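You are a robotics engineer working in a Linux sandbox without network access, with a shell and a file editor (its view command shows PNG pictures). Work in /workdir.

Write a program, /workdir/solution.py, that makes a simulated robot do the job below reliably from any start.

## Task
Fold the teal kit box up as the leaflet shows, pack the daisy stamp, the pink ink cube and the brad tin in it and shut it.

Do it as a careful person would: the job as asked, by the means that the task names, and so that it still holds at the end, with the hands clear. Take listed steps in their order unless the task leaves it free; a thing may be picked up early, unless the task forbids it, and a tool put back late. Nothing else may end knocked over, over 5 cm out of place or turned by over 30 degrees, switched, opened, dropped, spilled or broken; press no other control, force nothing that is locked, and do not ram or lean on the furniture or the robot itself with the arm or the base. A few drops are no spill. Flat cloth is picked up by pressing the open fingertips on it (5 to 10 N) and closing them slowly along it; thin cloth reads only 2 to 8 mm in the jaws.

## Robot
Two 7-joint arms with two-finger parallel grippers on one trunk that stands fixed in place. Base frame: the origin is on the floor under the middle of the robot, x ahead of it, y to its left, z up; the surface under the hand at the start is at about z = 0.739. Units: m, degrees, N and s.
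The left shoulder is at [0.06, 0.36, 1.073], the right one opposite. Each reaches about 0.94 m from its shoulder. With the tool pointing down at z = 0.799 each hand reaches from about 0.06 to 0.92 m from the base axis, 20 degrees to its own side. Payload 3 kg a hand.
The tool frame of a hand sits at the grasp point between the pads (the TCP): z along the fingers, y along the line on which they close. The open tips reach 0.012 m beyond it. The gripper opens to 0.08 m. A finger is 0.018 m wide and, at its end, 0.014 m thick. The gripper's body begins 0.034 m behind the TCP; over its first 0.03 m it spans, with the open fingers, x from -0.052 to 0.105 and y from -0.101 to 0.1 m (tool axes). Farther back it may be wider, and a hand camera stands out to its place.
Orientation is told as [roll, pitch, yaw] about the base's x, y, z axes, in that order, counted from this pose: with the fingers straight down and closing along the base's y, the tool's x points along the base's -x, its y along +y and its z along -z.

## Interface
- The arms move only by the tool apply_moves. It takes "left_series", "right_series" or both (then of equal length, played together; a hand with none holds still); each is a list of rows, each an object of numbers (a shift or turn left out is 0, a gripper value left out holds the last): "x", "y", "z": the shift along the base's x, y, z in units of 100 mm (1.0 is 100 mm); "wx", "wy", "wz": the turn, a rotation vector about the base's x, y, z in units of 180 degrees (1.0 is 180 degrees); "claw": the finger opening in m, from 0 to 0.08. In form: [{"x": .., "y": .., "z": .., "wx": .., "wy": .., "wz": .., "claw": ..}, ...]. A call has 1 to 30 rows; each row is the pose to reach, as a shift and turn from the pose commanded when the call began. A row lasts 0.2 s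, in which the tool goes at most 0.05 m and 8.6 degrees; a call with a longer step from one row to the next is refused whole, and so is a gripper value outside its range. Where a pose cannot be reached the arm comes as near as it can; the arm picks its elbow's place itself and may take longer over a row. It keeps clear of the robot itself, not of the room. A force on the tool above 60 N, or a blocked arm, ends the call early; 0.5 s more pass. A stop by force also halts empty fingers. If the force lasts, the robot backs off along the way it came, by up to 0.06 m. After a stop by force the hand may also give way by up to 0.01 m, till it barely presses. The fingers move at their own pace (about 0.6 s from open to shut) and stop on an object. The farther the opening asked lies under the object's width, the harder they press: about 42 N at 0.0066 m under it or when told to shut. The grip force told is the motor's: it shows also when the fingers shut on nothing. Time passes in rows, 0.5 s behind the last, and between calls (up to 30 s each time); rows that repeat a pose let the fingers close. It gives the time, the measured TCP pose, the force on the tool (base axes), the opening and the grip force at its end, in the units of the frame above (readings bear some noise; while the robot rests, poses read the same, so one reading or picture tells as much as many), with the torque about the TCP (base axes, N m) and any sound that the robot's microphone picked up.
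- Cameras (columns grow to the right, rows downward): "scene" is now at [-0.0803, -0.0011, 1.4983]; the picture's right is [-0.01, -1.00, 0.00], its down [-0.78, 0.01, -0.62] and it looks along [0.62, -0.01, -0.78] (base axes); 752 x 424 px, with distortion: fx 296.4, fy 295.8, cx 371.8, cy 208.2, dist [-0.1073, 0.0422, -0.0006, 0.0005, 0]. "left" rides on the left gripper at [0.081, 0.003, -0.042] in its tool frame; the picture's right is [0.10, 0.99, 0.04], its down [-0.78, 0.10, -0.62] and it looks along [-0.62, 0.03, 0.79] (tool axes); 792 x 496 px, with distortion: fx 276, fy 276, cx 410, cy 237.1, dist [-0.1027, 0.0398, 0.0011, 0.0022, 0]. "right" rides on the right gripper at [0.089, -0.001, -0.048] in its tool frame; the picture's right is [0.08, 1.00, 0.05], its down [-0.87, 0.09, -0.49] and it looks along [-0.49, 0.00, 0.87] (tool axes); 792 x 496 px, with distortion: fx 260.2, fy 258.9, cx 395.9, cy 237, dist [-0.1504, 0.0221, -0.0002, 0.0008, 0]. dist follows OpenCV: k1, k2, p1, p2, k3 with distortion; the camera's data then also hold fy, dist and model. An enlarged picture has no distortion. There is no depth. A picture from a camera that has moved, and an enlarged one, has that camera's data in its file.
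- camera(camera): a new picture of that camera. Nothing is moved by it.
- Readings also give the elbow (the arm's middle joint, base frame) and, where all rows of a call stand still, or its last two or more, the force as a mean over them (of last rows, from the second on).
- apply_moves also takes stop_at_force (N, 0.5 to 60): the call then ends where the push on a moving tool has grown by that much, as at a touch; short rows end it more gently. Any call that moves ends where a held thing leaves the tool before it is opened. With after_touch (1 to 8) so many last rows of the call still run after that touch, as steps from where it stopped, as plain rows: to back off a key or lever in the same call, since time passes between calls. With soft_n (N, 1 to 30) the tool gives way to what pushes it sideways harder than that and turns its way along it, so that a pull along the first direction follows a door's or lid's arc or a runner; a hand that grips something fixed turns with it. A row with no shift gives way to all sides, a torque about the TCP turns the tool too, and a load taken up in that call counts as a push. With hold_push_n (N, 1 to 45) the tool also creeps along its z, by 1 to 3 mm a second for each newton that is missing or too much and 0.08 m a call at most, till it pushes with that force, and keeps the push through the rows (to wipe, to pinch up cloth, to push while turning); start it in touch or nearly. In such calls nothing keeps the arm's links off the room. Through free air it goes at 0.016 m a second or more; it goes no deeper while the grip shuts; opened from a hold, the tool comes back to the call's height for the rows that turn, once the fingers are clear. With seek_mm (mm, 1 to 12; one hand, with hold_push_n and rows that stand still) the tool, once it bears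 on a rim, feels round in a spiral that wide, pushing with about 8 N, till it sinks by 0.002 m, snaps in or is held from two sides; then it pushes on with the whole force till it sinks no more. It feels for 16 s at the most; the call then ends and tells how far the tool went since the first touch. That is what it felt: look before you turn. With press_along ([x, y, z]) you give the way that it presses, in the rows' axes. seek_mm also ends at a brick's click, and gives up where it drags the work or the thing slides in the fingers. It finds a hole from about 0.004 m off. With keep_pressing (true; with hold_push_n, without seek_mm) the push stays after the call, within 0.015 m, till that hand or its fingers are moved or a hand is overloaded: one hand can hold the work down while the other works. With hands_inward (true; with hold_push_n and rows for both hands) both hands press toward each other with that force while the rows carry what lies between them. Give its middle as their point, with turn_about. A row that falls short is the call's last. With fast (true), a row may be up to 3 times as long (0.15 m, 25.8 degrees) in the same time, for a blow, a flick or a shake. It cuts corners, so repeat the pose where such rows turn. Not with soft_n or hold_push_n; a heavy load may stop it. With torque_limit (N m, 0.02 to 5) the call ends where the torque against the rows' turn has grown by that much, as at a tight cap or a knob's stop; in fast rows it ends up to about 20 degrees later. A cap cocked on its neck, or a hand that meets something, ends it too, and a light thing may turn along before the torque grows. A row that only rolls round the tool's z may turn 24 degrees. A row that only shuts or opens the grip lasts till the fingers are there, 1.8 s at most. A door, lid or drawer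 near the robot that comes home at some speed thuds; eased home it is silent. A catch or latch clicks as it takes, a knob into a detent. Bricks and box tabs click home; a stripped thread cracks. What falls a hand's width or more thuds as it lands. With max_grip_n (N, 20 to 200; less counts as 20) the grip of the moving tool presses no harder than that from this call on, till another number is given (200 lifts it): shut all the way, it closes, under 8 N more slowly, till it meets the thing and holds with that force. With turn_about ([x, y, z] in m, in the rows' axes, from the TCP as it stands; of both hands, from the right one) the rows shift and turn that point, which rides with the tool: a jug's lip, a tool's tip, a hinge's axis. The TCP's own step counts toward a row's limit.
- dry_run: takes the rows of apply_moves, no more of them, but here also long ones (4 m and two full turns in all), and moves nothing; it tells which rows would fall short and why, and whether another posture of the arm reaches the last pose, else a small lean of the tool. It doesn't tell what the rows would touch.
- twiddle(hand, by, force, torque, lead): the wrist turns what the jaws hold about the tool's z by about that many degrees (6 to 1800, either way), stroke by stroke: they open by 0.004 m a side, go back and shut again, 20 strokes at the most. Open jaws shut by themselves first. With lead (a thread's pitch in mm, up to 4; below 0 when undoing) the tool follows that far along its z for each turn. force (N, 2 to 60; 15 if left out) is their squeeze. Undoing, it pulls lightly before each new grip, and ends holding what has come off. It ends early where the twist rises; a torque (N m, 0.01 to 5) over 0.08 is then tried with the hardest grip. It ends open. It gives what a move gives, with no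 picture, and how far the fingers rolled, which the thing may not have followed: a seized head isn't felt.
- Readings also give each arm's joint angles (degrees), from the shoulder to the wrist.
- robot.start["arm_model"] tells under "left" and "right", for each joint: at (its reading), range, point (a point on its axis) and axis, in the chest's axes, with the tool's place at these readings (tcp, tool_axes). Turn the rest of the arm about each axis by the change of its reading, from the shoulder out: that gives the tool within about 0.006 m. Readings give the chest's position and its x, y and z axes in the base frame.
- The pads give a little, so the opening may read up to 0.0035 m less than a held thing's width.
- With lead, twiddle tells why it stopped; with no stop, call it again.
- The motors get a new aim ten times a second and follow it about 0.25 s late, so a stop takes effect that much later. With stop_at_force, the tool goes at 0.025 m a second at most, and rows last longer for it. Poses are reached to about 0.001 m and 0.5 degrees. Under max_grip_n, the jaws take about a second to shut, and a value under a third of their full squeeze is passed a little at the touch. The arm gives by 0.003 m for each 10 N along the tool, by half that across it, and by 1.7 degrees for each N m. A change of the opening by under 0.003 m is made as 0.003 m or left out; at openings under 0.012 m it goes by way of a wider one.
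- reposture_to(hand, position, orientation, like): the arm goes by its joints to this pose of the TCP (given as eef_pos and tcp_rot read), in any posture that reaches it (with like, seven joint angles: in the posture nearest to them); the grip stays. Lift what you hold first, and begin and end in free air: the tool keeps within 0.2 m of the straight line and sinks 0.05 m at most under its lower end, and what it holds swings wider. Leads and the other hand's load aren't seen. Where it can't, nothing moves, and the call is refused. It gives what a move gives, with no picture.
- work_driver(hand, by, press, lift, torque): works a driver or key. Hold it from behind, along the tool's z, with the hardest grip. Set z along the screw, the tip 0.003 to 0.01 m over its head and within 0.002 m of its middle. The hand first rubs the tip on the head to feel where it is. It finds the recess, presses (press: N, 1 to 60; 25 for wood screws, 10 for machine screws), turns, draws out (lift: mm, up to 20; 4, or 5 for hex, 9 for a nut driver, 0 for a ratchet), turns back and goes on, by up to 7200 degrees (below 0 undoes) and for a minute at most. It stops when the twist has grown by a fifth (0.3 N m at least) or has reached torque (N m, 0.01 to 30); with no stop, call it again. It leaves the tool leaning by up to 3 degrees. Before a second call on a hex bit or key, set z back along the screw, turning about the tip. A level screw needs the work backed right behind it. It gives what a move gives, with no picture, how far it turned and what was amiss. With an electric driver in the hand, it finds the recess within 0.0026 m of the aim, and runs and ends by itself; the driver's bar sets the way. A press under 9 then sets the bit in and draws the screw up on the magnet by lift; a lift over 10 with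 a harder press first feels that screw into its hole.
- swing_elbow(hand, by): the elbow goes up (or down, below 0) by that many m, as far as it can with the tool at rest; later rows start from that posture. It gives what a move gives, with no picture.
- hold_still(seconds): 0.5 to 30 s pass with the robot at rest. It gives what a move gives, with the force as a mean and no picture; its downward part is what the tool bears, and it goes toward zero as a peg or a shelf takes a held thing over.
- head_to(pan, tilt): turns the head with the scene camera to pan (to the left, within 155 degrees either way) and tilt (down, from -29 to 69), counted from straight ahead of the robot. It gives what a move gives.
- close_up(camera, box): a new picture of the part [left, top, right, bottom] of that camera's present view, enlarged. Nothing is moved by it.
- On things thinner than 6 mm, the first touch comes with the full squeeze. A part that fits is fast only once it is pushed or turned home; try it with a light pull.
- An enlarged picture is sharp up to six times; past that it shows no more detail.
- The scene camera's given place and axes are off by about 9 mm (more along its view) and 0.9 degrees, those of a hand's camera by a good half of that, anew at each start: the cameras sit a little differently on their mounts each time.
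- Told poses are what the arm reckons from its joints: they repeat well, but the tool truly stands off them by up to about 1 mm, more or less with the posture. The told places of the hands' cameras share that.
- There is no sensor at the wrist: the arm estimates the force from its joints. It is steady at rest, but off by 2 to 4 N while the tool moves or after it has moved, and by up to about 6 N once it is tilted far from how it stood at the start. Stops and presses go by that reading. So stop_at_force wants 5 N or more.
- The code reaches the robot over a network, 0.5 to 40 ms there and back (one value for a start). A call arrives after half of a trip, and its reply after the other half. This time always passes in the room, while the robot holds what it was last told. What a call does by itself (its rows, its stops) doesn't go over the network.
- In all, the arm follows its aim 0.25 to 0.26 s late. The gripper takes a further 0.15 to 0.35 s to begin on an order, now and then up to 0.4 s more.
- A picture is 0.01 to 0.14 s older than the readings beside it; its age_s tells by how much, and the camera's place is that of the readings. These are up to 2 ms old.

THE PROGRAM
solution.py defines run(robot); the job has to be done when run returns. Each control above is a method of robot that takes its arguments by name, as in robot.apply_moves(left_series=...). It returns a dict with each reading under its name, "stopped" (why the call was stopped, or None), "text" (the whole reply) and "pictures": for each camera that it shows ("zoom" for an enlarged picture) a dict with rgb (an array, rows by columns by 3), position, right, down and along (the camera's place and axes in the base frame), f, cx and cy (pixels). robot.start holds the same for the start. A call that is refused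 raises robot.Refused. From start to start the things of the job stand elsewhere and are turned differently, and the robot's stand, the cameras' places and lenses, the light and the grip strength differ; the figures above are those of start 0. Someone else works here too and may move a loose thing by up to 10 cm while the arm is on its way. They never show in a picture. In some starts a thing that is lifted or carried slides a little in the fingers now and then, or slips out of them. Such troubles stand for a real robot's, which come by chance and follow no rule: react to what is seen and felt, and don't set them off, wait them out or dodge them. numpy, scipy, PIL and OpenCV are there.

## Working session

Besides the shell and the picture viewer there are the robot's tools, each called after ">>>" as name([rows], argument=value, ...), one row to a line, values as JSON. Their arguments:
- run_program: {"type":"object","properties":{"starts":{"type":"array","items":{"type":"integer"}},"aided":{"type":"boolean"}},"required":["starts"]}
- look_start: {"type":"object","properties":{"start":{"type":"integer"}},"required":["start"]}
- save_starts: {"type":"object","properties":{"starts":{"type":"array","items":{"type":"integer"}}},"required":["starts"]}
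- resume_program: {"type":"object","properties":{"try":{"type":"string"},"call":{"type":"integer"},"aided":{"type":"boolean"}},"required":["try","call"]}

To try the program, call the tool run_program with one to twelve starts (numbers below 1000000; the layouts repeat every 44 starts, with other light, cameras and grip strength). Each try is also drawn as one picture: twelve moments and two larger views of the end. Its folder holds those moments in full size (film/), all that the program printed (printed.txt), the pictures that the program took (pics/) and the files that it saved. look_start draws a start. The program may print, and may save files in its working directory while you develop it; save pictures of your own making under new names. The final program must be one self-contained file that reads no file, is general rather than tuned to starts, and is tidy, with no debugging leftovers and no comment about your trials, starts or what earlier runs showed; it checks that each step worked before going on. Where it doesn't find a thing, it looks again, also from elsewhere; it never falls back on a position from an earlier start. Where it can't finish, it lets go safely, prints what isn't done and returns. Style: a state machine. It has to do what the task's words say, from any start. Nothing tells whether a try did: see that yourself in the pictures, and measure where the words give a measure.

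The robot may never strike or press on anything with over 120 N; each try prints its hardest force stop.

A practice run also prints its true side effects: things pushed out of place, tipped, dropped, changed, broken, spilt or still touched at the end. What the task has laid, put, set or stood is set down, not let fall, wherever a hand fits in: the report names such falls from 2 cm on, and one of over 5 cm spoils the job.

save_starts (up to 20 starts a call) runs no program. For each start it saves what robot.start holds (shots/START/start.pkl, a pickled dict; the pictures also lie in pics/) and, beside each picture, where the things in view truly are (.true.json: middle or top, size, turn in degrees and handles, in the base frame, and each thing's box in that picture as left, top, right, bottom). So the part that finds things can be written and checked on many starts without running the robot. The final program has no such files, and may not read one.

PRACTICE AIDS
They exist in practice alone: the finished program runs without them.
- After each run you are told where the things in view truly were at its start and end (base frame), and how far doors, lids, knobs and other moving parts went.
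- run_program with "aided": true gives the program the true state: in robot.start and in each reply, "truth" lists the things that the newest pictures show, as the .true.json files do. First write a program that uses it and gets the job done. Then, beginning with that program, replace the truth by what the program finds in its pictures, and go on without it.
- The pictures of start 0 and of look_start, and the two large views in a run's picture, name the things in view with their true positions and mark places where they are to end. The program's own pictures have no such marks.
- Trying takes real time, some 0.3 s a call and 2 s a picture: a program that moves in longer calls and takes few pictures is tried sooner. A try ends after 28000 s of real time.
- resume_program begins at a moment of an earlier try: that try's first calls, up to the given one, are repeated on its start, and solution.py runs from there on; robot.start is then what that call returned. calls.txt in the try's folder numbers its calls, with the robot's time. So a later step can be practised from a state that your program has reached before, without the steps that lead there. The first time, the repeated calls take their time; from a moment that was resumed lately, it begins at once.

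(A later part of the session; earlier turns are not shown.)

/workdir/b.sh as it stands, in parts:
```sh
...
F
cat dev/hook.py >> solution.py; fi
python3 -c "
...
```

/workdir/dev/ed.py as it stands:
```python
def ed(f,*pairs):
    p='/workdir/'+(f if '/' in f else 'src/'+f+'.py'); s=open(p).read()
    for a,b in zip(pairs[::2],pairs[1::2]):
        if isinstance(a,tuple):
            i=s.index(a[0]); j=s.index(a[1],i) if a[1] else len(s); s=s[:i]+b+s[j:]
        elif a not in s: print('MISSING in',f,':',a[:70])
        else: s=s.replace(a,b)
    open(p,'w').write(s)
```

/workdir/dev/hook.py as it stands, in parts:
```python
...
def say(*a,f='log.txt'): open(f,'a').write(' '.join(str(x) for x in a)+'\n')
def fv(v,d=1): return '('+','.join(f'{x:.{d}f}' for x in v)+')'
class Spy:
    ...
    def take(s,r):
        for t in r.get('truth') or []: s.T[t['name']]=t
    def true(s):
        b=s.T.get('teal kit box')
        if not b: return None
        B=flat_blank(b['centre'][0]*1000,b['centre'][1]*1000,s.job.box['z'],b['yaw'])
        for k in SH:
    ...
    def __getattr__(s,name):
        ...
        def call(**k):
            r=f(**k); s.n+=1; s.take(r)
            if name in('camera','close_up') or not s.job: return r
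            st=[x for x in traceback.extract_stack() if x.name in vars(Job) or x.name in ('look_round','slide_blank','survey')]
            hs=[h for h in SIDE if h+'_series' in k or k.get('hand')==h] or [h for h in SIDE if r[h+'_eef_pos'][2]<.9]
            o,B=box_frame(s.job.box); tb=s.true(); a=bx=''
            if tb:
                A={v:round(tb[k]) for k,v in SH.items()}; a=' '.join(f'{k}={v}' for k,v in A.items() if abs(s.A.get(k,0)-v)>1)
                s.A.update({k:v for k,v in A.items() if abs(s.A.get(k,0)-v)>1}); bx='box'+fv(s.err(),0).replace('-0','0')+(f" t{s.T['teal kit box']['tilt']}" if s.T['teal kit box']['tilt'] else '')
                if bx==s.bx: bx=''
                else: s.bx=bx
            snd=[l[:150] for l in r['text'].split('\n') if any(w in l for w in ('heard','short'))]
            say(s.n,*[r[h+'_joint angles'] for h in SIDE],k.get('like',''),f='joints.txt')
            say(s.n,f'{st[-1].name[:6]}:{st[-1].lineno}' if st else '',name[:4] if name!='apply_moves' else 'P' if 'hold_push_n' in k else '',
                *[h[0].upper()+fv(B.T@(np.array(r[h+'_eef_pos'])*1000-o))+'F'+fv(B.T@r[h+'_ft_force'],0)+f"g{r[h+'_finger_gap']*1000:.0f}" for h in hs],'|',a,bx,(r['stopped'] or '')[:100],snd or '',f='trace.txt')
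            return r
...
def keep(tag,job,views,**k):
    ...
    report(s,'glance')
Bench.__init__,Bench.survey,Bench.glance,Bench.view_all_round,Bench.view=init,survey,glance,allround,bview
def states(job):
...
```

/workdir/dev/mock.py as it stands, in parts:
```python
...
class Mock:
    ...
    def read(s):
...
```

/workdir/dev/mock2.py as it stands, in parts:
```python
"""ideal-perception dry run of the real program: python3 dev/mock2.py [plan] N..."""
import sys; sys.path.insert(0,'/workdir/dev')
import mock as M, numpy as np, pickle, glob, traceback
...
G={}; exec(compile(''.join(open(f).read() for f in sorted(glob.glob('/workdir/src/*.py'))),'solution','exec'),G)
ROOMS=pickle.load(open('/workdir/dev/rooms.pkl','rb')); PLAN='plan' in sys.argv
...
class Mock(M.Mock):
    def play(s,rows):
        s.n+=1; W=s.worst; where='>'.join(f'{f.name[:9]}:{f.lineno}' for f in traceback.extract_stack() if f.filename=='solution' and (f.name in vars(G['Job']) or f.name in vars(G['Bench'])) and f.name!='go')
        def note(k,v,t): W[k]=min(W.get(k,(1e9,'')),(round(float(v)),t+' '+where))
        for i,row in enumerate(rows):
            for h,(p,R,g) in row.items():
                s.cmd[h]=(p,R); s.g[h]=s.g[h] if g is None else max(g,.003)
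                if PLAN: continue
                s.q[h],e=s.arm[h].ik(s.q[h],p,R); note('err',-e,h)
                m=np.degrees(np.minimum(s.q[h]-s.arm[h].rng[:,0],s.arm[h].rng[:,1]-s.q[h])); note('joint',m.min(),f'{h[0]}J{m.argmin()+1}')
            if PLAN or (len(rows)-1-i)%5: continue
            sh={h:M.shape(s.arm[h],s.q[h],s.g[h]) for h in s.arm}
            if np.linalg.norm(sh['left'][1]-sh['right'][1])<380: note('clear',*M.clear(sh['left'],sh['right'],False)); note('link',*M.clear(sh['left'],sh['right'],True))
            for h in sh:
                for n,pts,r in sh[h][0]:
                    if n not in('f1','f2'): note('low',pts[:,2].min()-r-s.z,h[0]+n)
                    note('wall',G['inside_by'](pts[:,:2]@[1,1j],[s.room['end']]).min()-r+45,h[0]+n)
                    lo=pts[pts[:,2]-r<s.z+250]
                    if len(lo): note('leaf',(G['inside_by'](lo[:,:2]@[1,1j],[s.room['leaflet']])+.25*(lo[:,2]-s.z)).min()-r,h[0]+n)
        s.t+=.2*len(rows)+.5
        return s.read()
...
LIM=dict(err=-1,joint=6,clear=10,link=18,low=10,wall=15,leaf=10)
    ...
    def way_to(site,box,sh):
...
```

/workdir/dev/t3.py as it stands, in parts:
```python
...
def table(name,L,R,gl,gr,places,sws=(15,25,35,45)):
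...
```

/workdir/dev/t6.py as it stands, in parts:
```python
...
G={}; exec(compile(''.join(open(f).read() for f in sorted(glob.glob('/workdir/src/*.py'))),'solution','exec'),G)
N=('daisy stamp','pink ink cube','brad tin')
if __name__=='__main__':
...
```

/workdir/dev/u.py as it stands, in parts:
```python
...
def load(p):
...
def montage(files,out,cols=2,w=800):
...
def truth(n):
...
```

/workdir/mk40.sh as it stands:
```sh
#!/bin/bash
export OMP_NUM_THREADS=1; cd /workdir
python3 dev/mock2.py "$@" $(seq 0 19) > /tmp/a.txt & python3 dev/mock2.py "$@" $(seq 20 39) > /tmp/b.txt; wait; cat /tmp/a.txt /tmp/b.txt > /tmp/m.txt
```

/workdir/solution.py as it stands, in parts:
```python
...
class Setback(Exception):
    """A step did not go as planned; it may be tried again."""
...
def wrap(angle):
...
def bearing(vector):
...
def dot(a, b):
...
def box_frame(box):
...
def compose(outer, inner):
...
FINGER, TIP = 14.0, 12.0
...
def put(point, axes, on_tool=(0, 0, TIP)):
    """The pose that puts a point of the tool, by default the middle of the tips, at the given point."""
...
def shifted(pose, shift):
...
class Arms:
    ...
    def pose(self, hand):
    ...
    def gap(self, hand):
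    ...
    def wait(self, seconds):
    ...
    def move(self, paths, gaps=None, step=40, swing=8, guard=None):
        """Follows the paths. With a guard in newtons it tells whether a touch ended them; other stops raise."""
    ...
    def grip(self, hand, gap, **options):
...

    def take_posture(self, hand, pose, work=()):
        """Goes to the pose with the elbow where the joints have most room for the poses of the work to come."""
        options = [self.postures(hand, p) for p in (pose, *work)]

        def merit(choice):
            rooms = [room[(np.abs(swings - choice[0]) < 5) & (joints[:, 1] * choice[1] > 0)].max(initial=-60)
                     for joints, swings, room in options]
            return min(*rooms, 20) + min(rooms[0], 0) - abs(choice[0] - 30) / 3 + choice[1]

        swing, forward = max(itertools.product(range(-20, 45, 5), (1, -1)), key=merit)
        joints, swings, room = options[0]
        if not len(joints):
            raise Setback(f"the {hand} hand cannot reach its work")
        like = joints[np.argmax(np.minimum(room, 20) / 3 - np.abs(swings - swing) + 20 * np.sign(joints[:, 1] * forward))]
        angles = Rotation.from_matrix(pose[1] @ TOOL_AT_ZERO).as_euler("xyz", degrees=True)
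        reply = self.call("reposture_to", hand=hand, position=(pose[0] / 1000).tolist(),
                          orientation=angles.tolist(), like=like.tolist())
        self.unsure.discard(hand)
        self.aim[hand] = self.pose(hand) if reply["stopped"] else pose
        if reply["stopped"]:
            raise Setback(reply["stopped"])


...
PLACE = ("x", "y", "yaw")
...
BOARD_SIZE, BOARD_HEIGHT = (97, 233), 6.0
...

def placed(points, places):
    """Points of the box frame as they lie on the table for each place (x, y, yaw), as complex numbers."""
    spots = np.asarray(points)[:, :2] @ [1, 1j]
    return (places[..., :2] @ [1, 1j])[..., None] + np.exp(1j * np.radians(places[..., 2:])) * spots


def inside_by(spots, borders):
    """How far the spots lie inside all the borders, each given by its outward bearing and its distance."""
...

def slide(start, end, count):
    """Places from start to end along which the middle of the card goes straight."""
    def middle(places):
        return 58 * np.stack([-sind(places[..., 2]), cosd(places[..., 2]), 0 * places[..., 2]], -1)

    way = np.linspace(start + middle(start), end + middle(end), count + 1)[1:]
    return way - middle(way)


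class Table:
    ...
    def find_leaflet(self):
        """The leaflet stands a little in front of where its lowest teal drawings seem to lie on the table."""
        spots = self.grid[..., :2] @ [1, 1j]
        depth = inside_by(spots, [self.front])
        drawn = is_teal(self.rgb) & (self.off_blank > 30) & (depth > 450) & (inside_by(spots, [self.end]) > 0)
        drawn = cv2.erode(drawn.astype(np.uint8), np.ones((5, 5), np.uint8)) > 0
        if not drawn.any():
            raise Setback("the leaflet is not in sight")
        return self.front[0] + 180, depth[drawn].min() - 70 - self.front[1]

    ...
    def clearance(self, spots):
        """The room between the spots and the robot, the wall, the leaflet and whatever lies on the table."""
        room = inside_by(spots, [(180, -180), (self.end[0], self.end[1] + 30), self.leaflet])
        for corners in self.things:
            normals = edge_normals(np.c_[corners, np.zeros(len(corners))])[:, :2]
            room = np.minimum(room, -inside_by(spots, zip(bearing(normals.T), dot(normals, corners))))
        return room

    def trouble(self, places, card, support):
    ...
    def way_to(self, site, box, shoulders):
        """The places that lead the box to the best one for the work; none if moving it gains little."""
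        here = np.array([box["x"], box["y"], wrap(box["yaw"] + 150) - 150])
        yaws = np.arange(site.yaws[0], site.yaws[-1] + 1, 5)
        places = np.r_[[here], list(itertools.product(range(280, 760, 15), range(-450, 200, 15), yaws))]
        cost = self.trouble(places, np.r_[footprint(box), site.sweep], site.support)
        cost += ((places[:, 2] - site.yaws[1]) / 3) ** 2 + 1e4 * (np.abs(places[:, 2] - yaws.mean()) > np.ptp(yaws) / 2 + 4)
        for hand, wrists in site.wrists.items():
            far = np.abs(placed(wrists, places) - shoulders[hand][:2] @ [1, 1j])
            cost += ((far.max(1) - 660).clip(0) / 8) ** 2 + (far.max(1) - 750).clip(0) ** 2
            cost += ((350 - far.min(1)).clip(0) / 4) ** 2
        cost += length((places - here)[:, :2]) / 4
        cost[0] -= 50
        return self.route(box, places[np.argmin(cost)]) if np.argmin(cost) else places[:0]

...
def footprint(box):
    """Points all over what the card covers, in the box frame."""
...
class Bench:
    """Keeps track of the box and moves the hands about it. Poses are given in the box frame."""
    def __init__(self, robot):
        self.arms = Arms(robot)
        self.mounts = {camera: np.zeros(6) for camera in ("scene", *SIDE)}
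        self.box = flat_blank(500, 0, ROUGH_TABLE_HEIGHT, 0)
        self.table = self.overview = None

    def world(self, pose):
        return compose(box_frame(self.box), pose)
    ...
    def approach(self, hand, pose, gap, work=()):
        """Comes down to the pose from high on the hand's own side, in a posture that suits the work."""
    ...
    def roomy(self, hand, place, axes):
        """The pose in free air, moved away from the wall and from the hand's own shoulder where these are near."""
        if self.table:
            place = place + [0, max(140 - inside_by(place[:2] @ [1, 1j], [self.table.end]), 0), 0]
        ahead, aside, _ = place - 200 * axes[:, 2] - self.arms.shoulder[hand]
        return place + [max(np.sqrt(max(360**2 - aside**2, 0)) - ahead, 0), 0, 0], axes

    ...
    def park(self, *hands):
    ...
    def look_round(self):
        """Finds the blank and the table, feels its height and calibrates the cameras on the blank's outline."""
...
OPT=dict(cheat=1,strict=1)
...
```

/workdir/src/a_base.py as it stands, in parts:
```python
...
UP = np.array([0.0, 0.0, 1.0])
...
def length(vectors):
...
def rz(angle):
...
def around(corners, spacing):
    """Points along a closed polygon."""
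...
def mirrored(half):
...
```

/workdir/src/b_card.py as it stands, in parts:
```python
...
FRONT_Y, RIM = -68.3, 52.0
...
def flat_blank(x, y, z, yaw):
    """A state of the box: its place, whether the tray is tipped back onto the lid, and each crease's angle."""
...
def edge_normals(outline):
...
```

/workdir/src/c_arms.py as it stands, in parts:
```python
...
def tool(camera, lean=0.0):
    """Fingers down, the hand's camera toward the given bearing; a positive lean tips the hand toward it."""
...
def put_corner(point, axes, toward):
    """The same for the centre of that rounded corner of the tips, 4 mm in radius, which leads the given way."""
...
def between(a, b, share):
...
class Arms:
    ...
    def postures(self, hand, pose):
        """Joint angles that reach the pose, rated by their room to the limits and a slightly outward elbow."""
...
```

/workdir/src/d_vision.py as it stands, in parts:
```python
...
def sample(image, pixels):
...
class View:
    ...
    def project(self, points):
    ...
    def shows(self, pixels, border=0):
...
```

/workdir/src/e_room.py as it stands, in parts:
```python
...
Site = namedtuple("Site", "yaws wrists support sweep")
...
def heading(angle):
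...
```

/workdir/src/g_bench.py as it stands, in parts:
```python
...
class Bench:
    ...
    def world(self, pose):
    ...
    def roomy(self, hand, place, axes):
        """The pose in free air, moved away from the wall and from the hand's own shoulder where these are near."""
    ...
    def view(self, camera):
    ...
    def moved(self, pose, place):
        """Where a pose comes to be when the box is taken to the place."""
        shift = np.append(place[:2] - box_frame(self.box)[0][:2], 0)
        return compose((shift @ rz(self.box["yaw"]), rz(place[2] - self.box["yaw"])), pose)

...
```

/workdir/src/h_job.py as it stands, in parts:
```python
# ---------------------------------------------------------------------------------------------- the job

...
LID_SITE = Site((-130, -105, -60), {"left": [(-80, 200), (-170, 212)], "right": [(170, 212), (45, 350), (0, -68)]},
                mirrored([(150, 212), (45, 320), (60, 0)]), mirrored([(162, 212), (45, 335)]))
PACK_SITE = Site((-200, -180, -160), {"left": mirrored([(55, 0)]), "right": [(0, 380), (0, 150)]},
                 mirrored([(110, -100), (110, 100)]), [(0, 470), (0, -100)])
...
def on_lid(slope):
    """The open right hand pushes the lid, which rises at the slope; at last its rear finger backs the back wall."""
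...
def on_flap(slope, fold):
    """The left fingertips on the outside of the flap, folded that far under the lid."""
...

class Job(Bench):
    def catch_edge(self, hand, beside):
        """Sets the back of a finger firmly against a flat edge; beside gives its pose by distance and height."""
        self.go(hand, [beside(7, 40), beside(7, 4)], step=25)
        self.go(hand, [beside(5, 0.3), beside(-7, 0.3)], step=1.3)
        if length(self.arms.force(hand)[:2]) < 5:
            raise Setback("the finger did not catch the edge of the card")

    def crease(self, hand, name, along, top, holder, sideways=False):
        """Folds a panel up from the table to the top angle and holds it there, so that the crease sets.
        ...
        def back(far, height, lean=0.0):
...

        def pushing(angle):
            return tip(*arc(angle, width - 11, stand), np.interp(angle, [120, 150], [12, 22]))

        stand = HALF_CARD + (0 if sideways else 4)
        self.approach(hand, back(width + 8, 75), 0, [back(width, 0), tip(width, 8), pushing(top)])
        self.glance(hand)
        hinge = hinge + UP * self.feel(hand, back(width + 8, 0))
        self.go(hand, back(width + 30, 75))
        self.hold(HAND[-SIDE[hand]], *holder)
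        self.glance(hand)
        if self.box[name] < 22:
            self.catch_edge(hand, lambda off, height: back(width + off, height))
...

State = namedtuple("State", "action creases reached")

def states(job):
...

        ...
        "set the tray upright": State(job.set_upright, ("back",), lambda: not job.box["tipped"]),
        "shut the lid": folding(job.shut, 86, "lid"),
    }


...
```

```bash
cd /workdir && export OMP_NUM_THREADS=1 && cat > dev/t5.py <<'F'
import sys; sys.path.insert(0,'/workdir/dev'); sys.argv=sys.argv[:1]
from mock2 import *
globals().update({k:v for k,v in G.items() if k not in('ik',)})
m=Mock(24); job=Job(m); A=job.arms
def best(hand,poses):
    c,merit=A.postures(hand,poses[0]); J=c; mm=np.minimum(J-A.limits[hand][:,0],A.limits[hand][:,1]-J)
    for (a,b),s in itertools.product(zip(poses,poses[1:]),(1/3,2/3,1)):
        o,ms=A.postures(hand,between(a,b,s)); k=cdist(J,o).argmin(1); J=o[k]; merit=np.minimum(merit,ms[k]); mm=np.minimum(mm,np.minimum(J-A.limits[hand][:,0],A.limits[hand][:,1]-J))
    k=merit.argmax(); return f'{merit[k]:3.0f}/{mm[k].min():2.0f}J{mm[k].argmin()+1}'
for x in (380,430,480,540):
  for y in (-60,-130,-200):
    out=[]
    for yaw in (-200,-190,-180,-170):
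        job.box=flat_blank(x,y,740,yaw); p=put_corner((0,FRONT_Y,RIM),tool(90,-58),-UP); w=job.world(p)
        hi=job.roomy('left',np.array([w[0][0],w[0][1]+60,955]),w[1])
        out.append(best('left',[hi,w,job.world(on_flap(151,45))])+' '+best('right',[job.world(on_lid(s)) for s in (35,90,150,180)]))
    print(x,y,' | '.join(out))
F
python3 dev/t5.py
```

```text
380 -60  16/27J4 -17/-4J6 |  14/21J4  -5/ 0J4 |  17/19J4   3/ 5J4 | -28/-3J6  12/13J4
380 -130  16/33J4 -28/-5J6 |  15/28J4  -5/-0J4 |  -3/ 5J7   5/ 5J4 | -41/-7J6  11/14J4
380 -200  17/40J4 -21/-3J4 |  17/36J4  -0/ 0J4 |  -3/-0J6   6/ 7J4 | -42/-8J6   8/13J4
430 -60  17/35J4   1/ 1J4 |  15/29J4   2/ 7J4 |  16/24J4  11/13J4 |  -7/ 1J7  16/22J4
430 -130  17/40J4  -5/ 1J4 |  16/35J4   4/ 5J4 |  17/31J4  13/14J4 | -10/ 0J7  17/20J4
430 -200  17/46J2  -1/ 0J4 |  17/42J4   8/ 8J4 |  18/40J4  13/17J4 | -11/-0J6  15/19J4
480 -60  17/44J4   7/ 9J4 |  17/37J4  10/12J4 |  15/32J4  16/22J4 |  17/28J4  17/31J4
480 -130  18/46J2   2/ 7J4 |  17/42J4  12/14J4 |  16/38J4  16/22J4 |  -2/ 1J6  17/30J4
480 -200  18/43J2   6/ 8J4 |  17/44J2  16/17J4 |  17/45J2  16/23J4 |  -0/ 2J6  17/27J4
540 -60  18/45J2  12/17J4 |  18/47J2  15/23J4 |  17/41J4  16/33J4 |  17/37J4  17/42J4
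540 -130  18/43J2  12/14J4 |  18/45J2  16/25J4 |  17/46J2  16/34J4 |  17/44J4  17/41J4
540 -200  18/40J2  15/19J4 |  18/42J2  16/27J4 |  17/44J2  17/35J4 |  18/45J6  17/39J4
```

```bash
cd /workdir && export OMP_NUM_THREADS=1 && cd dev && python3 - <<'F'
from ed import ed
ed('h_job','PACK_SITE = Site((-200, -180, -160), {"left": mirrored([(55, 0)]), "right": [(0, 380), (0, 150)]},','PACK_SITE = Site((-195, -183, -180), {"left": mirrored([(55, 0)]), "right": [(55, 300), (55, 200)]},',
'mirrored([(162, 212), (45, 335)]))','mirrored([(162, 212), (45, 335)]) + [(45, 385)])','back(width + 30, 75)','back(width + (8 if sideways else 30), 75)')
from u import *
for n in range(40):
    T=truth(n)
    for k in ('daisy stamp','pink ink cube','brad tin'):
        t=T.get(k)
        if t and (t['tilt'] or t['foot_top_z'][1]-t['foot_top_z'][0]>.0225): print(n,k,t['tilt'],t['size'])
    if len([k for k in T if k in ('daisy stamp','pink ink cube','brad tin')])<3: print(n,'missing')
F
```

```text
(no output)
```

>>> save_starts(starts=[44,45,46,47,48,49,50,51,52,53,54,55,56,57,58,59,60,62,63,64])

```text
shots/44: start.pkl, pics/000_scene.true.json, pics/000_right.true.json, pics/000_left.true.json
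shots/45: start.pkl, pics/000_scene.true.json, pics/000_right.true.json, pics/000_left.true.json
shots/46: start.pkl, pics/000_scene.true.json, pics/000_right.true.json, pics/000_left.true.json
shots/47: start.pkl, pics/000_scene.true.json, pics/000_right.true.json, pics/000_left.true.json
shots/48: start.pkl, pics/000_scene.true.json, pics/000_right.true.json, pics/000_left.true.json
shots/49: start.pkl, pics/000_scene.true.json, pics/000_right.true.json, pics/000_left.true.json
shots/50: start.pkl, pics/000_scene.true.json, pics/000_right.true.json, pics/000_left.true.json
shots/51: start.pkl, pics/000_scene.true.json, pics/000_right.true.json, pics/000_left.true.json
shots/52: start.pkl, pics/000_scene.true.json, pics/000_right.true.json, pics/000_left.true.json
shots/53: start.pkl, pics/000_scene.true.json, pics/000_right.true.json, pics/000_left.true.json
shots/54: start.pkl, pics/000_scene.true.json, pics/000_right.true.json, pics/000_left.true.json
shots/55: start.pkl, pics/000_scene.true.json, pics/000_right.true.json, pics/000_left.true.json
shots/56: start.pkl, pics/000_scene.true.json, pics/000_right.true.json, pics/000_left.true.json
shots/57: start.pkl, pics/000_scene.true.json, pics/000_right.true.json, pics/000_left.true.json
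shots/58: start.pkl, pics/000_scene.true.json, pics/000_right.true.json, pics/000_left.true.json
shots/59: start.pkl, pics/000_scene.true.json, pics/000_right.true.json, pics/000_left.true.json
shots/60: start.pkl, pics/000_scene.true.json, pics/000_right.true.json, pics/000_left.true.json
shots/62: start.pkl, pics/000_scene.true.json, pics/000_right.true.json, pics/000_left.true.json
shots/63: start.pkl, pics/000_scene.true.json, pics/000_right.true.json, pics/000_left.true.json
shots/64: start.pkl, pics/000_scene.true.json, pics/000_right.true.json, pics/000_left.true.json
```

```bash
cd /workdir && export OMP_NUM_THREADS=1 && cd dev && python3 - <<'F'
from t6 import *
ims=[]
for n in [*range(44,61),62,63,64]:
    T=truth(n); T0=truth(n-44)
    for k in N:
        t=T.get(k)
        if t and (t['tilt'] or t['foot_top_z'][1]-t['foot_top_z'][0]>.0225): print(n,k,t['tilt'],t['size'])
    if n<50: print(n,[(T[k]['centre'][:2],T[k]['yaw'],T0[k]['centre'][:2],T0[k]['yaw']) for k in ('teal kit box','daisy stamp')])
    d=pickle.load(open(f'/workdir/shots/{n}/start.pkl','rb')); v=G['View']('left',d['pictures']['left'],np.zeros(6)); s=G['View']('scene',d['pictures']['scene'],np.zeros(6))
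    C=np.array([T[k]['centre'] for k in N])*1000; c=C.mean(0); c[2]+=10
    g=np.dstack(np.meshgrid(np.arange(-130,130.),np.arange(55,-55,-1.),0))@G['rz'](G['bearing'](C[-1]-C[0])).T+c
    px=v.project(g); ims.append(np.where(v.shows(px)[...,None],G['sample'](v.rgb,px),G['sample'](s.rgb,s.project(g))).astype(np.uint8))
montage(ims,'/workdir/dev/m.png',5,260)
print(truth(6)['pink ink cube'])
F
```

```text
44 [([0.492, -0.189], -45.0, [0.492, -0.189], -45.0), ([0.675, 0.104], -36.0, [0.675, 0.104], -36.0)]
45 [([0.563, -0.174], -166.0, [0.563, -0.174], -166.0), ([0.57, 0.102], 1.0, [0.57, 0.102], 1.0)]
46 [([0.532, -0.173], 151.0, [0.532, -0.173], 151.0), ([0.659, 0.216], -145.0, [0.659, 0.216], -145.0)]
47 [([0.408, -0.039], -101.0, [0.408, -0.039], -101.0), ([0.484, 0.209], 141.0, [0.484, 0.209], 141.0)]
48 [([0.521, -0.162], -99.0, [0.521, -0.162], -99.0), ([0.5, 0.168], -154.0, [0.5, 0.168], -154.0)]
49 [([0.531, -0.117], 149.0, [0.531, -0.117], 149.0), ([0.389, 0.159], -40.0, [0.389, 0.159], -40.0)]
{'name': 'pink ink cube', 'centre': [0.429, 0.177, 0.755], 'size': [0.037, 0.037, 0.021], 'yaw': 120.0, 'tilt': 0, 'foot_top_z': [0.745, 0.765], 'box': [283, 75, 328, 122]}
```

View /workdir/dev/m.png

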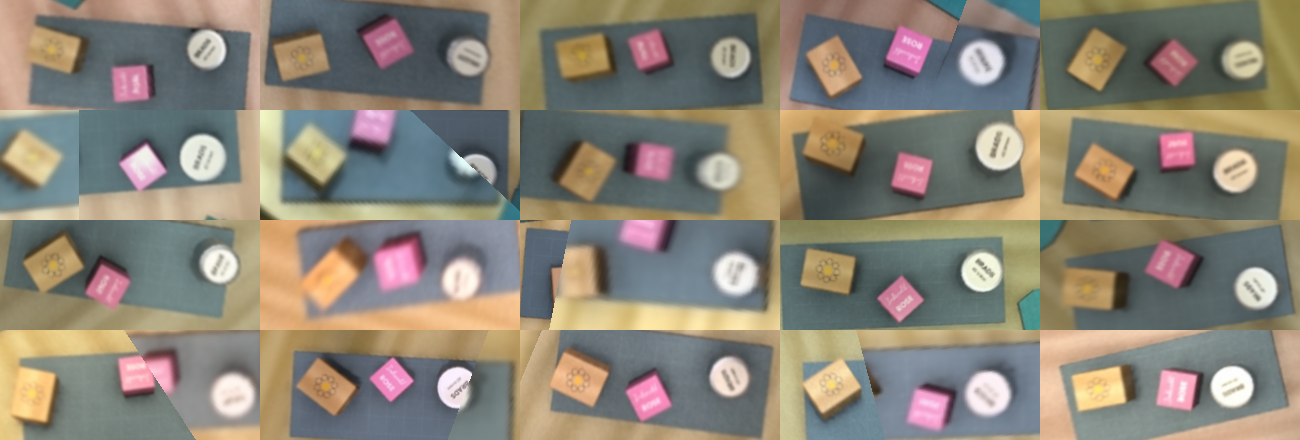

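```bash
cd /workdir && export OMP_NUM_THREADS=1 && cat > src/f_goods.py <<'F'
# ---------------------------------------------------------------------------------------------- seeing the goods

Good = namedtuple("Good", "slot shapes turns hue bright dull contrast")
Found = namedtuple("Found", "score place yaw corners")
GOOD_HEIGHT = 19.5


def oblong(long, wide):
    return np.array(mirrored([(long / 2, -wide / 2), (long / 2, wide / 2)])) @ np.eye(2, 3)


def disc(across):
    return np.array([across / 2 * heading(angle) for angle in range(0, 360, 10)])


# Each good has its slot in the tray and an outline. Its hue is stronger in one ring round its middle than in another.
GOODS = {
    "daisy stamp": Good(-53, [oblong(50 * k, 38 * k) for k in (0.95, 1, 1.05)], 180, (1, 1, -2), (0, 4), (7, 11), 0.5),
    "pink ink cube": Good(-1, [oblong(side, side) for side in range(32, 41, 2)], 90, (1, -2, 1), (10, 19), (30, 34), 0.3),
    "brad tin": Good(52, [disc(across) for across in range(40, 51, 2)], 1, (0, 1, 1), (12, 18), (22, 30), 0.25),
}


def ring_mean(image, radii):
    far = np.hypot(*np.mgrid[-radii[1]:radii[1] + 1, -radii[1]:radii[1] + 1])
    ring = (far >= radii[0]) & (far <= radii[1])
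    return cv2.filter2D(image, -1, ring / ring.sum())


def outline_match(edges, corners, foot):
    """How well the edges follow the outline of a top face, and that of the foot where it shows, at each pixel."""
    points = around(corners, 1)
    normals = edge_normals(points)
    shows = normals @ foot > 4
    points, normals = np.r_[points, points[shows] + foot], np.r_[normals, normals[shows]]
    half = int(np.abs(points[:, :2]).max()) + 1
    kernel = np.zeros((2 * half + 1, 2 * half + 1), np.complex64)
    np.add.at(kernel, tuple(np.round(points[:, 1::-1]).astype(int).T + half), (normals[:, :2] @ [1, 1j]) ** 2)
    return (cv2.filter2D(edges.real, -1, kernel.real) + cv2.filter2D(edges.imag, -1, kernel.imag)) / len(points)


def find_good(view, name, near, reach):
    """The likeliest place of a good within reach of a point on the surface that it stands on."""
    good, span = GOODS[name], np.arange(-reach - 50, reach + 51)
    grid = np.dstack(np.meshgrid(span, span, 0)) + near
    pixels = view.project(grid + GOOD_HEIGHT * UP)
    logs = np.log(cv2.GaussianBlur(sample(view.rgb, pixels), (0, 0), 0.7) + 12)
    edges = ((np.gradient(logs, axis=1) + 1j * np.gradient(logs, axis=0)) ** 2).sum(-1).astype(np.complex64)
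    edges *= view.shows(pixels, 3) / (cv2.dilate(np.abs(edges), np.ones((5, 5), np.uint8)) + 0.002)
    hue = logs @ good.hue
    colour = ((ring_mean(hue, good.bright) - ring_mean(hue, good.dull)) / good.contrast).clip(0, 1)
    colour *= view.shows(pixels, 15) & (length(grid - near) <= reach)
    foot = (view.eye - near) * [1, 1, 0] * GOOD_HEIGHT / (view.eye - near)[2]
    found = []
    for shape, yaw in itertools.product(good.shapes, range(0, good.turns, 3)):
        scores = outline_match(edges, shape @ rz(yaw).T, foot) * colour
        place = grid.reshape(-1, 3)[scores.argmax()]
        found.append(Found(scores.max(), place, yaw, place + shape @ rz(yaw).T))
    return max(found, key=lambda each: each.score)


F
cat > dev/t7.py <<'F'
from t6 import *
import time
R={k:[] for k in N}; D=[]
for n in [*range(40),*range(44,61),62,63,64][int(sys.argv[1])::2]:
    T=truth(n); d=pickle.load(open(f'/workdir/shots/{n}/start.pkl','rb')); v=G['View']('left',d['pictures']['left'],np.zeros(6))
    for k in N:
        c=np.array(T[k]['centre'])*1000; c[2]=T[k]['foot_top_z'][0]*1000; D.append(np.hypot(*(c[:2]-[60,360])))
        if not v.shows(v.project(c+[0,0,20]),35): continue
        f=G['find_good'](v,k,c,130); e=np.hypot(*(f.place-c)[:2]); t=G['GOODS'][k].turns; ye=(f.yaw-T[k]['yaw']+t/2)%t-t/2
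        R[k].append(f.score)
        if e>13 or abs(ye)>5 or f.score<.45: print(n,k,round(f.score,2),round(e),ye)
print({k:(len(r),np.round(np.percentile(r,[0,10,50]),2)) for k,r in R.items()},np.round(np.sort(D)[[0,1,2,-5,-4,-3,-2,-1]]))
F
cd dev; time (python3 t7.py 0 & python3 t7.py 1; wait)
```

```text
7 daisy stamp 0.41 3 2.0
27 daisy stamp 0.42 4 -1.0
31 daisy stamp 0.38 4 -2.0
55 daisy stamp 0.21 5 0.0
59 daisy stamp 0.31 4 0.0
{'daisy stamp': (21, array([0.21, 0.38, 0.54])), 'pink ink cube': (23, array([0.5 , 0.55, 0.59])), 'brad tin': (21, array([0.46, 0.48, 0.63]))} [324. 335. 335. 690. 737. 737. 741. 742.]
0 daisy stamp 0.56 15 0.0
6 pink ink cube 0.24 4 0.0
14 daisy stamp 0.33 6 -1.0
36 daisy stamp 0.24 6 -1.0
38 pink ink cube 0.55 13 -1.0
44 daisy stamp 0.36 6 0.0
52 daisy stamp 0.44 13 -2.0
54 brad tin 0.43 6 0.0
{'daisy stamp': (25, array([0.24, 0.4 , 0.55])), 'pink ink cube': (25, array([0.24, 0.51, 0.59])), 'brad tin': (20, array([0.43, 0.49, 0.62]))} [324. 349. 349. 666. 670. 684. 695. 758.]
real	1m48.150s
user	3m24.014s
sys	0m0.422s
```

```bash
cd /workdir && export OMP_NUM_THREADS=1 && cd dev && python3 - <<'F'
from ed import ed
s=open('/workdir/src/h_job.py').read(); i=s.index('State = namedtuple')
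open('/workdir/src/j_run.py','w').write('# ---------------------------------------------------------------------------------------------- the state machine\n\n'+s[i:]+'\n')
open('/workdir/src/h_job.py','w').write(s[:i].replace('class Job(Bench):\n','class Folder(Bench):\n    """The folds of the leaflet."""\n\n').replace('-- the job','-- folding'))
ed('c_arms',('    def take_posture','        angles = Rot'),'''    def best_posture(self, hand, poses):
        """The merit and the joints of that posture for the first pose which stays best along the others."""
        choices, merit = self.postures(hand, poses[0])
        joints = choices
        for (a, b), share in itertools.product(zip(poses, poses[1:]), (1 / 3, 2 / 3, 1)):
            options, merits = self.postures(hand, between(a, b, share))
            steps = cdist(joints, options)
            joints = options[steps.argmin(1)]
            merit = np.minimum(merit, merits[steps.argmin(1)] - (steps.min(1) - 60).clip(0))
        return merit.max(), choices[merit.argmax()]

    def take_posture(self, hand, pose, work=()):
        """Goes to the pose by the joints, in a posture that suits the work to come."""
        like = self.best_posture(hand, [pose, *work])[1]
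''','''            raise Setback(f"the {hand} hand cannot reach its work")
''','''            return np.array([self.reading[f"{hand}_joint angles"]]), np.array([-np.inf])
''')
ed('e_room','''        for corners in self.things:
            normals = edge_normals(np.c_[corners, np.zeros(len(corners))])[:, :2]
            room = np.minimum(room, -inside_by(spots, zip(bearing(normals.T), dot(normals, corners))))
        return room
''','''        return np.min([room, *(outside_by(spots, corners) for corners in self.things)], 0)
''','def slide(start','''def outside_by(spots, corners):
    """How far the spots lie outside a convex polygon."""
    corners = corners[:, :2] @ np.eye(2, 3)
    normals = edge_normals(corners)
    return -inside_by(spots, zip(bearing(normals.T), dot(normals, corners)))


def slide(start''','def placed(','''def flat(points):
    """Spots on the table as complex numbers."""
    return np.asarray(points)[..., :2] @ [1, 1j]


def placed(''','''    spots = np.asarray(points)[:, :2] @ [1, 1j]
    return (places[..., :2] @ [1, 1j])[..., None] + np.exp(1j * np.radians(places[..., 2:])) * spots''','''    return flat(places)[..., None] + np.exp(1j * np.radians(places[..., 2:])) * flat(points)''',
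'(x, y, yaw), as complex numbers.','(x, y, yaw).','self.grid[..., :2] @ [1, 1j]','flat(self.grid)','shoulders[hand][:2] @ [1, 1j]','flat(shoulders[hand])')
ed('g_bench','place[:2] @ [1, 1j]','flat(place)')
ed('f_goods','(normals[:, :2] @ [1, 1j])','flat(normals)')
ed('j_run','''        "shut the lid"''','''        **{f"pack the {name}": State(partial(job.pack, name), (), partial(job.packed.__contains__, name)) for name in GOODS},
        "shut the lid"''')
ed('dev/hook.py',"x.name in vars(Job) or","x.name in vars(Job) or x.name in vars(Folder) or",
"        for t in r.get('truth') or []: s.T[t['name']]=t","""        for t in r.get('truth') or []:
            o=s.T.get(t['name']); s.T[t['name']]=t
            if o and t['name'] in GOODS and (length(np.subtract(o['centre'],t['centre']))>.003 or abs(o['tilt']-t['tilt'])>3):
                d=np.subtract(t['centre'],r.get('left_eef_pos',[0,0,0]))*1000
                say(s.n,' ',t['name'],fv(np.array(t['centre'])*1000,0),t['yaw'],f"t{t['tilt']}",'rel',fv(d,0),f='trace.txt' if length(d)<25 else 'log.txt')""",
"Bench.__init__,Bench.survey,Bench.glance,Bench.view_all_round,Bench.view=","""_find=find_good
def find_good(view,name,near,reach):
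    f=_find(view,name,near,reach); t=spy.T.get(name); keep('gd',spy.job,[view],near=near,reach=reach); k=GOODS[name].turns
    say(f'#{spy.n} find',name,reach,f'{f.score:.2f}',*([fv(f.place[:2]-1000*np.array(t['centre'][:2])),round((f.yaw-t['yaw']+k/2)%k-k/2)] if t else [fv(f.place,0)]),f='trace.txt'); return f
Bench.__init__,Bench.survey,Bench.glance,Bench.view_all_round,Bench.view=""")
ed('dev/mock2.py',"f.name in vars(G['Job']) or","f.name in vars(G['Job']) or f.name in vars(G['Folder']) or")
ed('g_bench','        self.table = self.overview = None\n','        self.table = self.overview = None\n        self.goods, self.packed = {}, set()\n',
'    def go(','''    def local(self, pose):
        origin, axes = box_frame(self.box)
        return (pose[0] - origin) @ axes, axes.T @ pose[1]

    def go(''',
'''        shift = np.append(place[:2] - box_frame(self.box)[0][:2], 0)
        return compose((shift @ rz(self.box["yaw"]), rz(place[2] - self.box["yaw"])), pose)''',
'''        return self.local(compose(box_frame({**self.box, **dict(zip(PLACE, place))}), pose))''')
F
cd ..; cat > src/i_pack.py <<'F'
# ---------------------------------------------------------------------------------------------- packing

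Grasp = namedtuple("Grasp", "pose width outline")
TRAY = oblong(173, 137)
GRIP_HEIGHT, CARRY_LIFT, HOVER_LIFT, PLAY = 20.5, 57.0, 70.0, 14.0


class Job(Folder):
    """Adds the packing to the folds. The left hand packs."""

    def off_tray(self, points):
        return outside_by(flat(points), TRAY @ rz(self.box["yaw"]).T + box_frame(self.box)[0])

    def ground(self, place):
        """The point of the table, the board or the tray's floor under the place."""
        rise = BOARD_HEIGHT * (outside_by(flat(place), self.table.board) < 0) + 3 * (self.off_tray(place) < 0)
        return np.append(place[:2], self.box["z"] + rise)

    def look_for(self, name):
        """Looks down on the board, and from there on toward the box, until the good shows; notes all it sees."""
        board, box = self.ground(self.table.board.mean(0)), box_frame(self.box)[0]
        self.goods.pop(name, None)
        self.rise("left")
        for share, camera in ((0, 90), (0.4, 20), (0.9, 90), (-0.3, 45), (0, 135), (1.3, 45)):
            spot = board + share * (box - board)
            self.arms.take_posture("left", self.roomy("left", *put(spot + 260 * UP, tool(camera, -27), (81, 0, -42))))
            self.arms.grip("left", 80)
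            view = self.view("left")
            seen = {each: find_good(view, each, spot, 230) for each in GOODS if each not in self.packed}
            self.goods.update({each: found for each, found in seen.items() if found.score > 0.2})
            if name in self.goods:
                return
        raise Setback(f"the {name} is not in sight")

    def room(self, name, grasp, pose):
        """The room round the open fingers and the good between them if the grasp stood at the pose."""
        def pads(thick):
            pad = around(oblong(18, thick), 4) + [0, (grasp.width + PLAY + thick) / 2, 0]
            return np.r_[pad, -pad, around(grasp.outline, 5)] @ pose[1].T + pose[0]

        others = [outside_by(flat(pads(FINGER)), found.corners) for each, found in self.goods.items() if each != name]
        return np.concatenate([np.abs(self.off_tray(pads(26))) - 3, *others]).min()

    def slot(self, name, grasp):
        """The pose that sets the good down in the tray, with room round it and near its own slot."""
        axes = tool(self.box["yaw"] + 180 * (grasp.pose[1][0, 0] > 0))
        spots = sorted(itertools.product(range(-60, 61, 4), range(-14, 19, 8)),
                       key=lambda spot: np.hypot(spot[0] - GOODS[name].slot, spot[1] - 2))
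        poses = [(self.world((np.append(spot, 3 + GRIP_HEIGHT), axes))[0], axes) for spot in spots]
        return max(poses, key=lambda pose: min(self.room(name, grasp, pose), 5))

    def grasp(self, name, camera):
        found, axes = self.goods[name], tool(camera)
        outline = (found.corners - found.place) @ axes
        return Grasp((self.ground(found.place) + GRIP_HEIGHT * UP, axes), np.ptp(outline[:, 1]), outline)

    def choose_grasp(self, name):
        def merit(grasp):
            hand = np.array([(0, 105, 0), (0, -105, 0), (110, 0, 0)]) @ grasp.pose[1].T + grasp.pose[0]
            room = min(self.room(name, grasp._replace(outline=grasp.outline / 9), grasp.pose),
                       inside_by(flat(hand), [self.table.leaflet]).min())
            home = box_frame(self.box)[0], tool(self.box["yaw"] + 180 * (grasp.pose[1][0, 0] > 0))
            ease = self.arms.best_posture("left", [shifted(pose, HOVER_LIFT * UP) for pose in (grasp.pose, home)])[0]
            return 3 * min(room, 8) + min(ease, 10) + ease / 10 + grasp.width / 4

        turns = range(0, 360, 90 if GOODS[name].turns > 1 else 20)
        return max((self.grasp(name, self.goods[name].yaw + angle) for angle in turns), key=merit)

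    def check_below(self, name, place):
        """Finds the good exactly from where the left hand hovers over it."""
        self.arms.wait(0.5)
        self.goods[name] = find_good(self.view("left"), name, self.ground(place), 14)
        if self.goods[name].score < 0.2:
            raise Setback(f"the {name} is not under the hand")

    def pick(self, name):
        grasp = self.choose_grasp(name)
        hover, home = (self.local(shifted(pose, HOVER_LIFT * UP)) for pose in (grasp.pose, self.slot(name, grasp)))
        self.approach("left", hover, 80, [home])
        self.check_below(name, grasp.pose[0])
        camera = bearing(grasp.pose[1][:, 0])
        grasp = self.grasp(name, camera + wrap(4 * (self.goods[name].yaw - camera)) / 4 * (GOODS[name].turns > 1))
        self.arms.move({"left": shifted(grasp.pose, 22 * UP)}, {"left": grasp.width + PLAY}, step=15)
        if self.arms.move({"left": grasp.pose}, step=3, guard=8):
            raise Setback(f"the fingers met something on their way to the {name}")
        self.arms.grip("left", 0)
        if abs(self.arms.gap("left") + 1.5 - grasp.width) > 6:
            raise Setback(f"the fingers did not close squarely on the {name}")
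        return grasp

    def set_down(self, name, grasp, pose):
        """Carries the good over the pose and lowers it until it stands. Tells whether it stood where it should."""
        self.arms.move({"left": [shifted(end, (self.box["z"] + 3 + GRIP_HEIGHT + CARRY_LIFT - end[0][2]) * UP)
                                 for end in (self.arms.pose("left"), pose)]}, step=30)
        if self.arms.gap("left") > 15:
            self.arms.move({"left": shifted(pose, -5 * UP)}, step=2.5, guard=6)
        if self.arms.gap("left") < 15:
            raise Setback(f"the {name} slipped out of the fingers")
        if self.arms.pose("left")[0][2] > pose[0][2] + 10:
            return False
        self.arms.grip("left", grasp.width + PLAY - 3)
        self.arms.move({"left": shifted(pose, HOVER_LIFT * UP)}, step=15)
        return True

    def pack(self, name):
        self.park("right")
        self.look_for(name)
        grasp = self.pick(name)
        slot = self.slot(name, grasp)
        if not self.set_down(name, grasp, slot):
            self.set_down(name, grasp, grasp.pose)
            raise Setback(f"something is in the way of the {name}")
        self.arms.grip("left", 80)
        self.check_below(name, slot[0])
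        self.packed.add(name)


F
cat >> dev/hook.py <<'F'
if OPT.get('extra'): exec(OPT['extra'])
F
cat > dev/x_goods.py <<'F'
def _run(robot):
    job=Job(robot); job.look_round(); job.park('right'); rs=np.random.RandomState(1)
    for name in GOODS:
      for k in range(2):
        try:
            job.look_for(name); g=job.pick(name)
            if k==0:
                P=np.array([g.pose[0]+r*heading(a) for r in (70,100,130) for a in range(0,360,15)]); card=placed(footprint(job.box),np.array([job.box[q] for q in PLACE]))
                ok=(job.table.clearance(flat(P))>35)&(inside_by(flat(P),[job.table.front])>50)&(np.abs(flat(P)[:,None]-card).min(1)>55)&(np.abs(np.abs(flat(P)-(60+360j))-520)<170)
                p=(job.ground(P[ok][rs.randint(ok.sum())])+GRIP_HEIGHT*UP,g.pose[1])
            else: p=job.slot(name,g)
            say(name,'set',job.set_down(name,g,p)); job.arms.grip('left',80); job.check_below(name,p[0])
            if k: job.packed.add(name)
        except Setback as e: say(spy.n,'SETBACK',e); job.arms.grip('left',70); job.rise('left')
    job.park('left')
F
./b.sh dev "cheat=0" && cat dev/x_goods.py >> solution.py
cat > dev/t8.py <<'F'
import sys; sys.path.insert(0,'/workdir/dev'); A=sys.argv[1:]; sys.argv=sys.argv[:1]
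from mock2 import *
import time
for n in map(int,A):
    m=Mock(n); m.room=ROOMS[n]; job=G['Job'](m); job.box=dict(m.room['box']); T=job.table=G['Table'].__new__(G['Table']); vars(T).update(m.room); T.things=[T.board]; m.worst={}
    job.box.update({k:90 for k in G['PANELS']},back=40,lid=0,flap=55,x=400,y=-100,yaw=-105); job.box.update(zip(G['PLACE'],job.way_to(G['PACK_SITE'])[-1]))
    job.view=lambda *a:None; TT=truth(n); job.park('left','right')
    def find(v,k,near,reach):
        t=TT[k]; c=job.ground(np.array(t['centre'])*1000) if reach>20 else near; s=np.array(t['size'])*1000; sh=G['disc'](s[0]) if 'tin' in k else G['oblong'](*s[:2])
        return G['Found'](1,c,t['yaw'],c+sh@G['rz'](t['yaw']).T)
    G['find_good']=find; out=[]; cg=job.choose_grasp
    def choose(k):
        g=cg(k); job.arms.gap=lambda h:g.width; s=job.slot(k,g); out.append(f"cam{G['bearing'](g.pose[1][:,0]):.0f} w{g.width:.0f} r{job.room(k,g._replace(outline=g.outline/9),g.pose):.0f} s{job.local(s)[0][0]:.0f}/{job.room(k,g,s):.0f}"); TT[k]['yaw2']=TT[k]['yaw']+G['bearing'](s[1][:,0])-G['bearing'](g.pose[1][:,0]); return g
    job.choose_grasp=choose; sd=job.set_down
    def setd(k,*a): TT[k]['yaw']=TT[k]['yaw2']; return sd(k,*a)
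    job.set_down=setd; t0=time.time()
    for k in G['GOODS']:
        m.worst={}
        try: job.pack(k)
        except G['Setback'] as e: out.append(str(e))
        out+=[f'[{q} {v[0]} {v[1]}]' for q,v in m.worst.items() if v[0]<LIM[q]]
    print(n,' | '.join(out))
F
python3 dev/t8.py $(seq 0 19) > /tmp/a.txt & python3 dev/t8.py $(seq 20 39) > /tmp/b.txt; wait; cat /tmp/a.txt /tmp/b.txt | awk 'NR<4 || /\[/ || / r-?[0-5] /' | cut -c1-220 | head -24
```

```text
0 cam-126 w50 r14 s-52/5 | cam165 w35 r50 s0/13 | cam-67 w43 r161 s52/9
1 cam91 w50 r16 s-52/5 | cam-163 w38 r36 s0/11 | cam-158 w44 r157 s52/8
2 cam-145 w38 r35 s-52/6 | cam-47 w33 r25 s0/10 | cam111 w43 r163 s52/9
```

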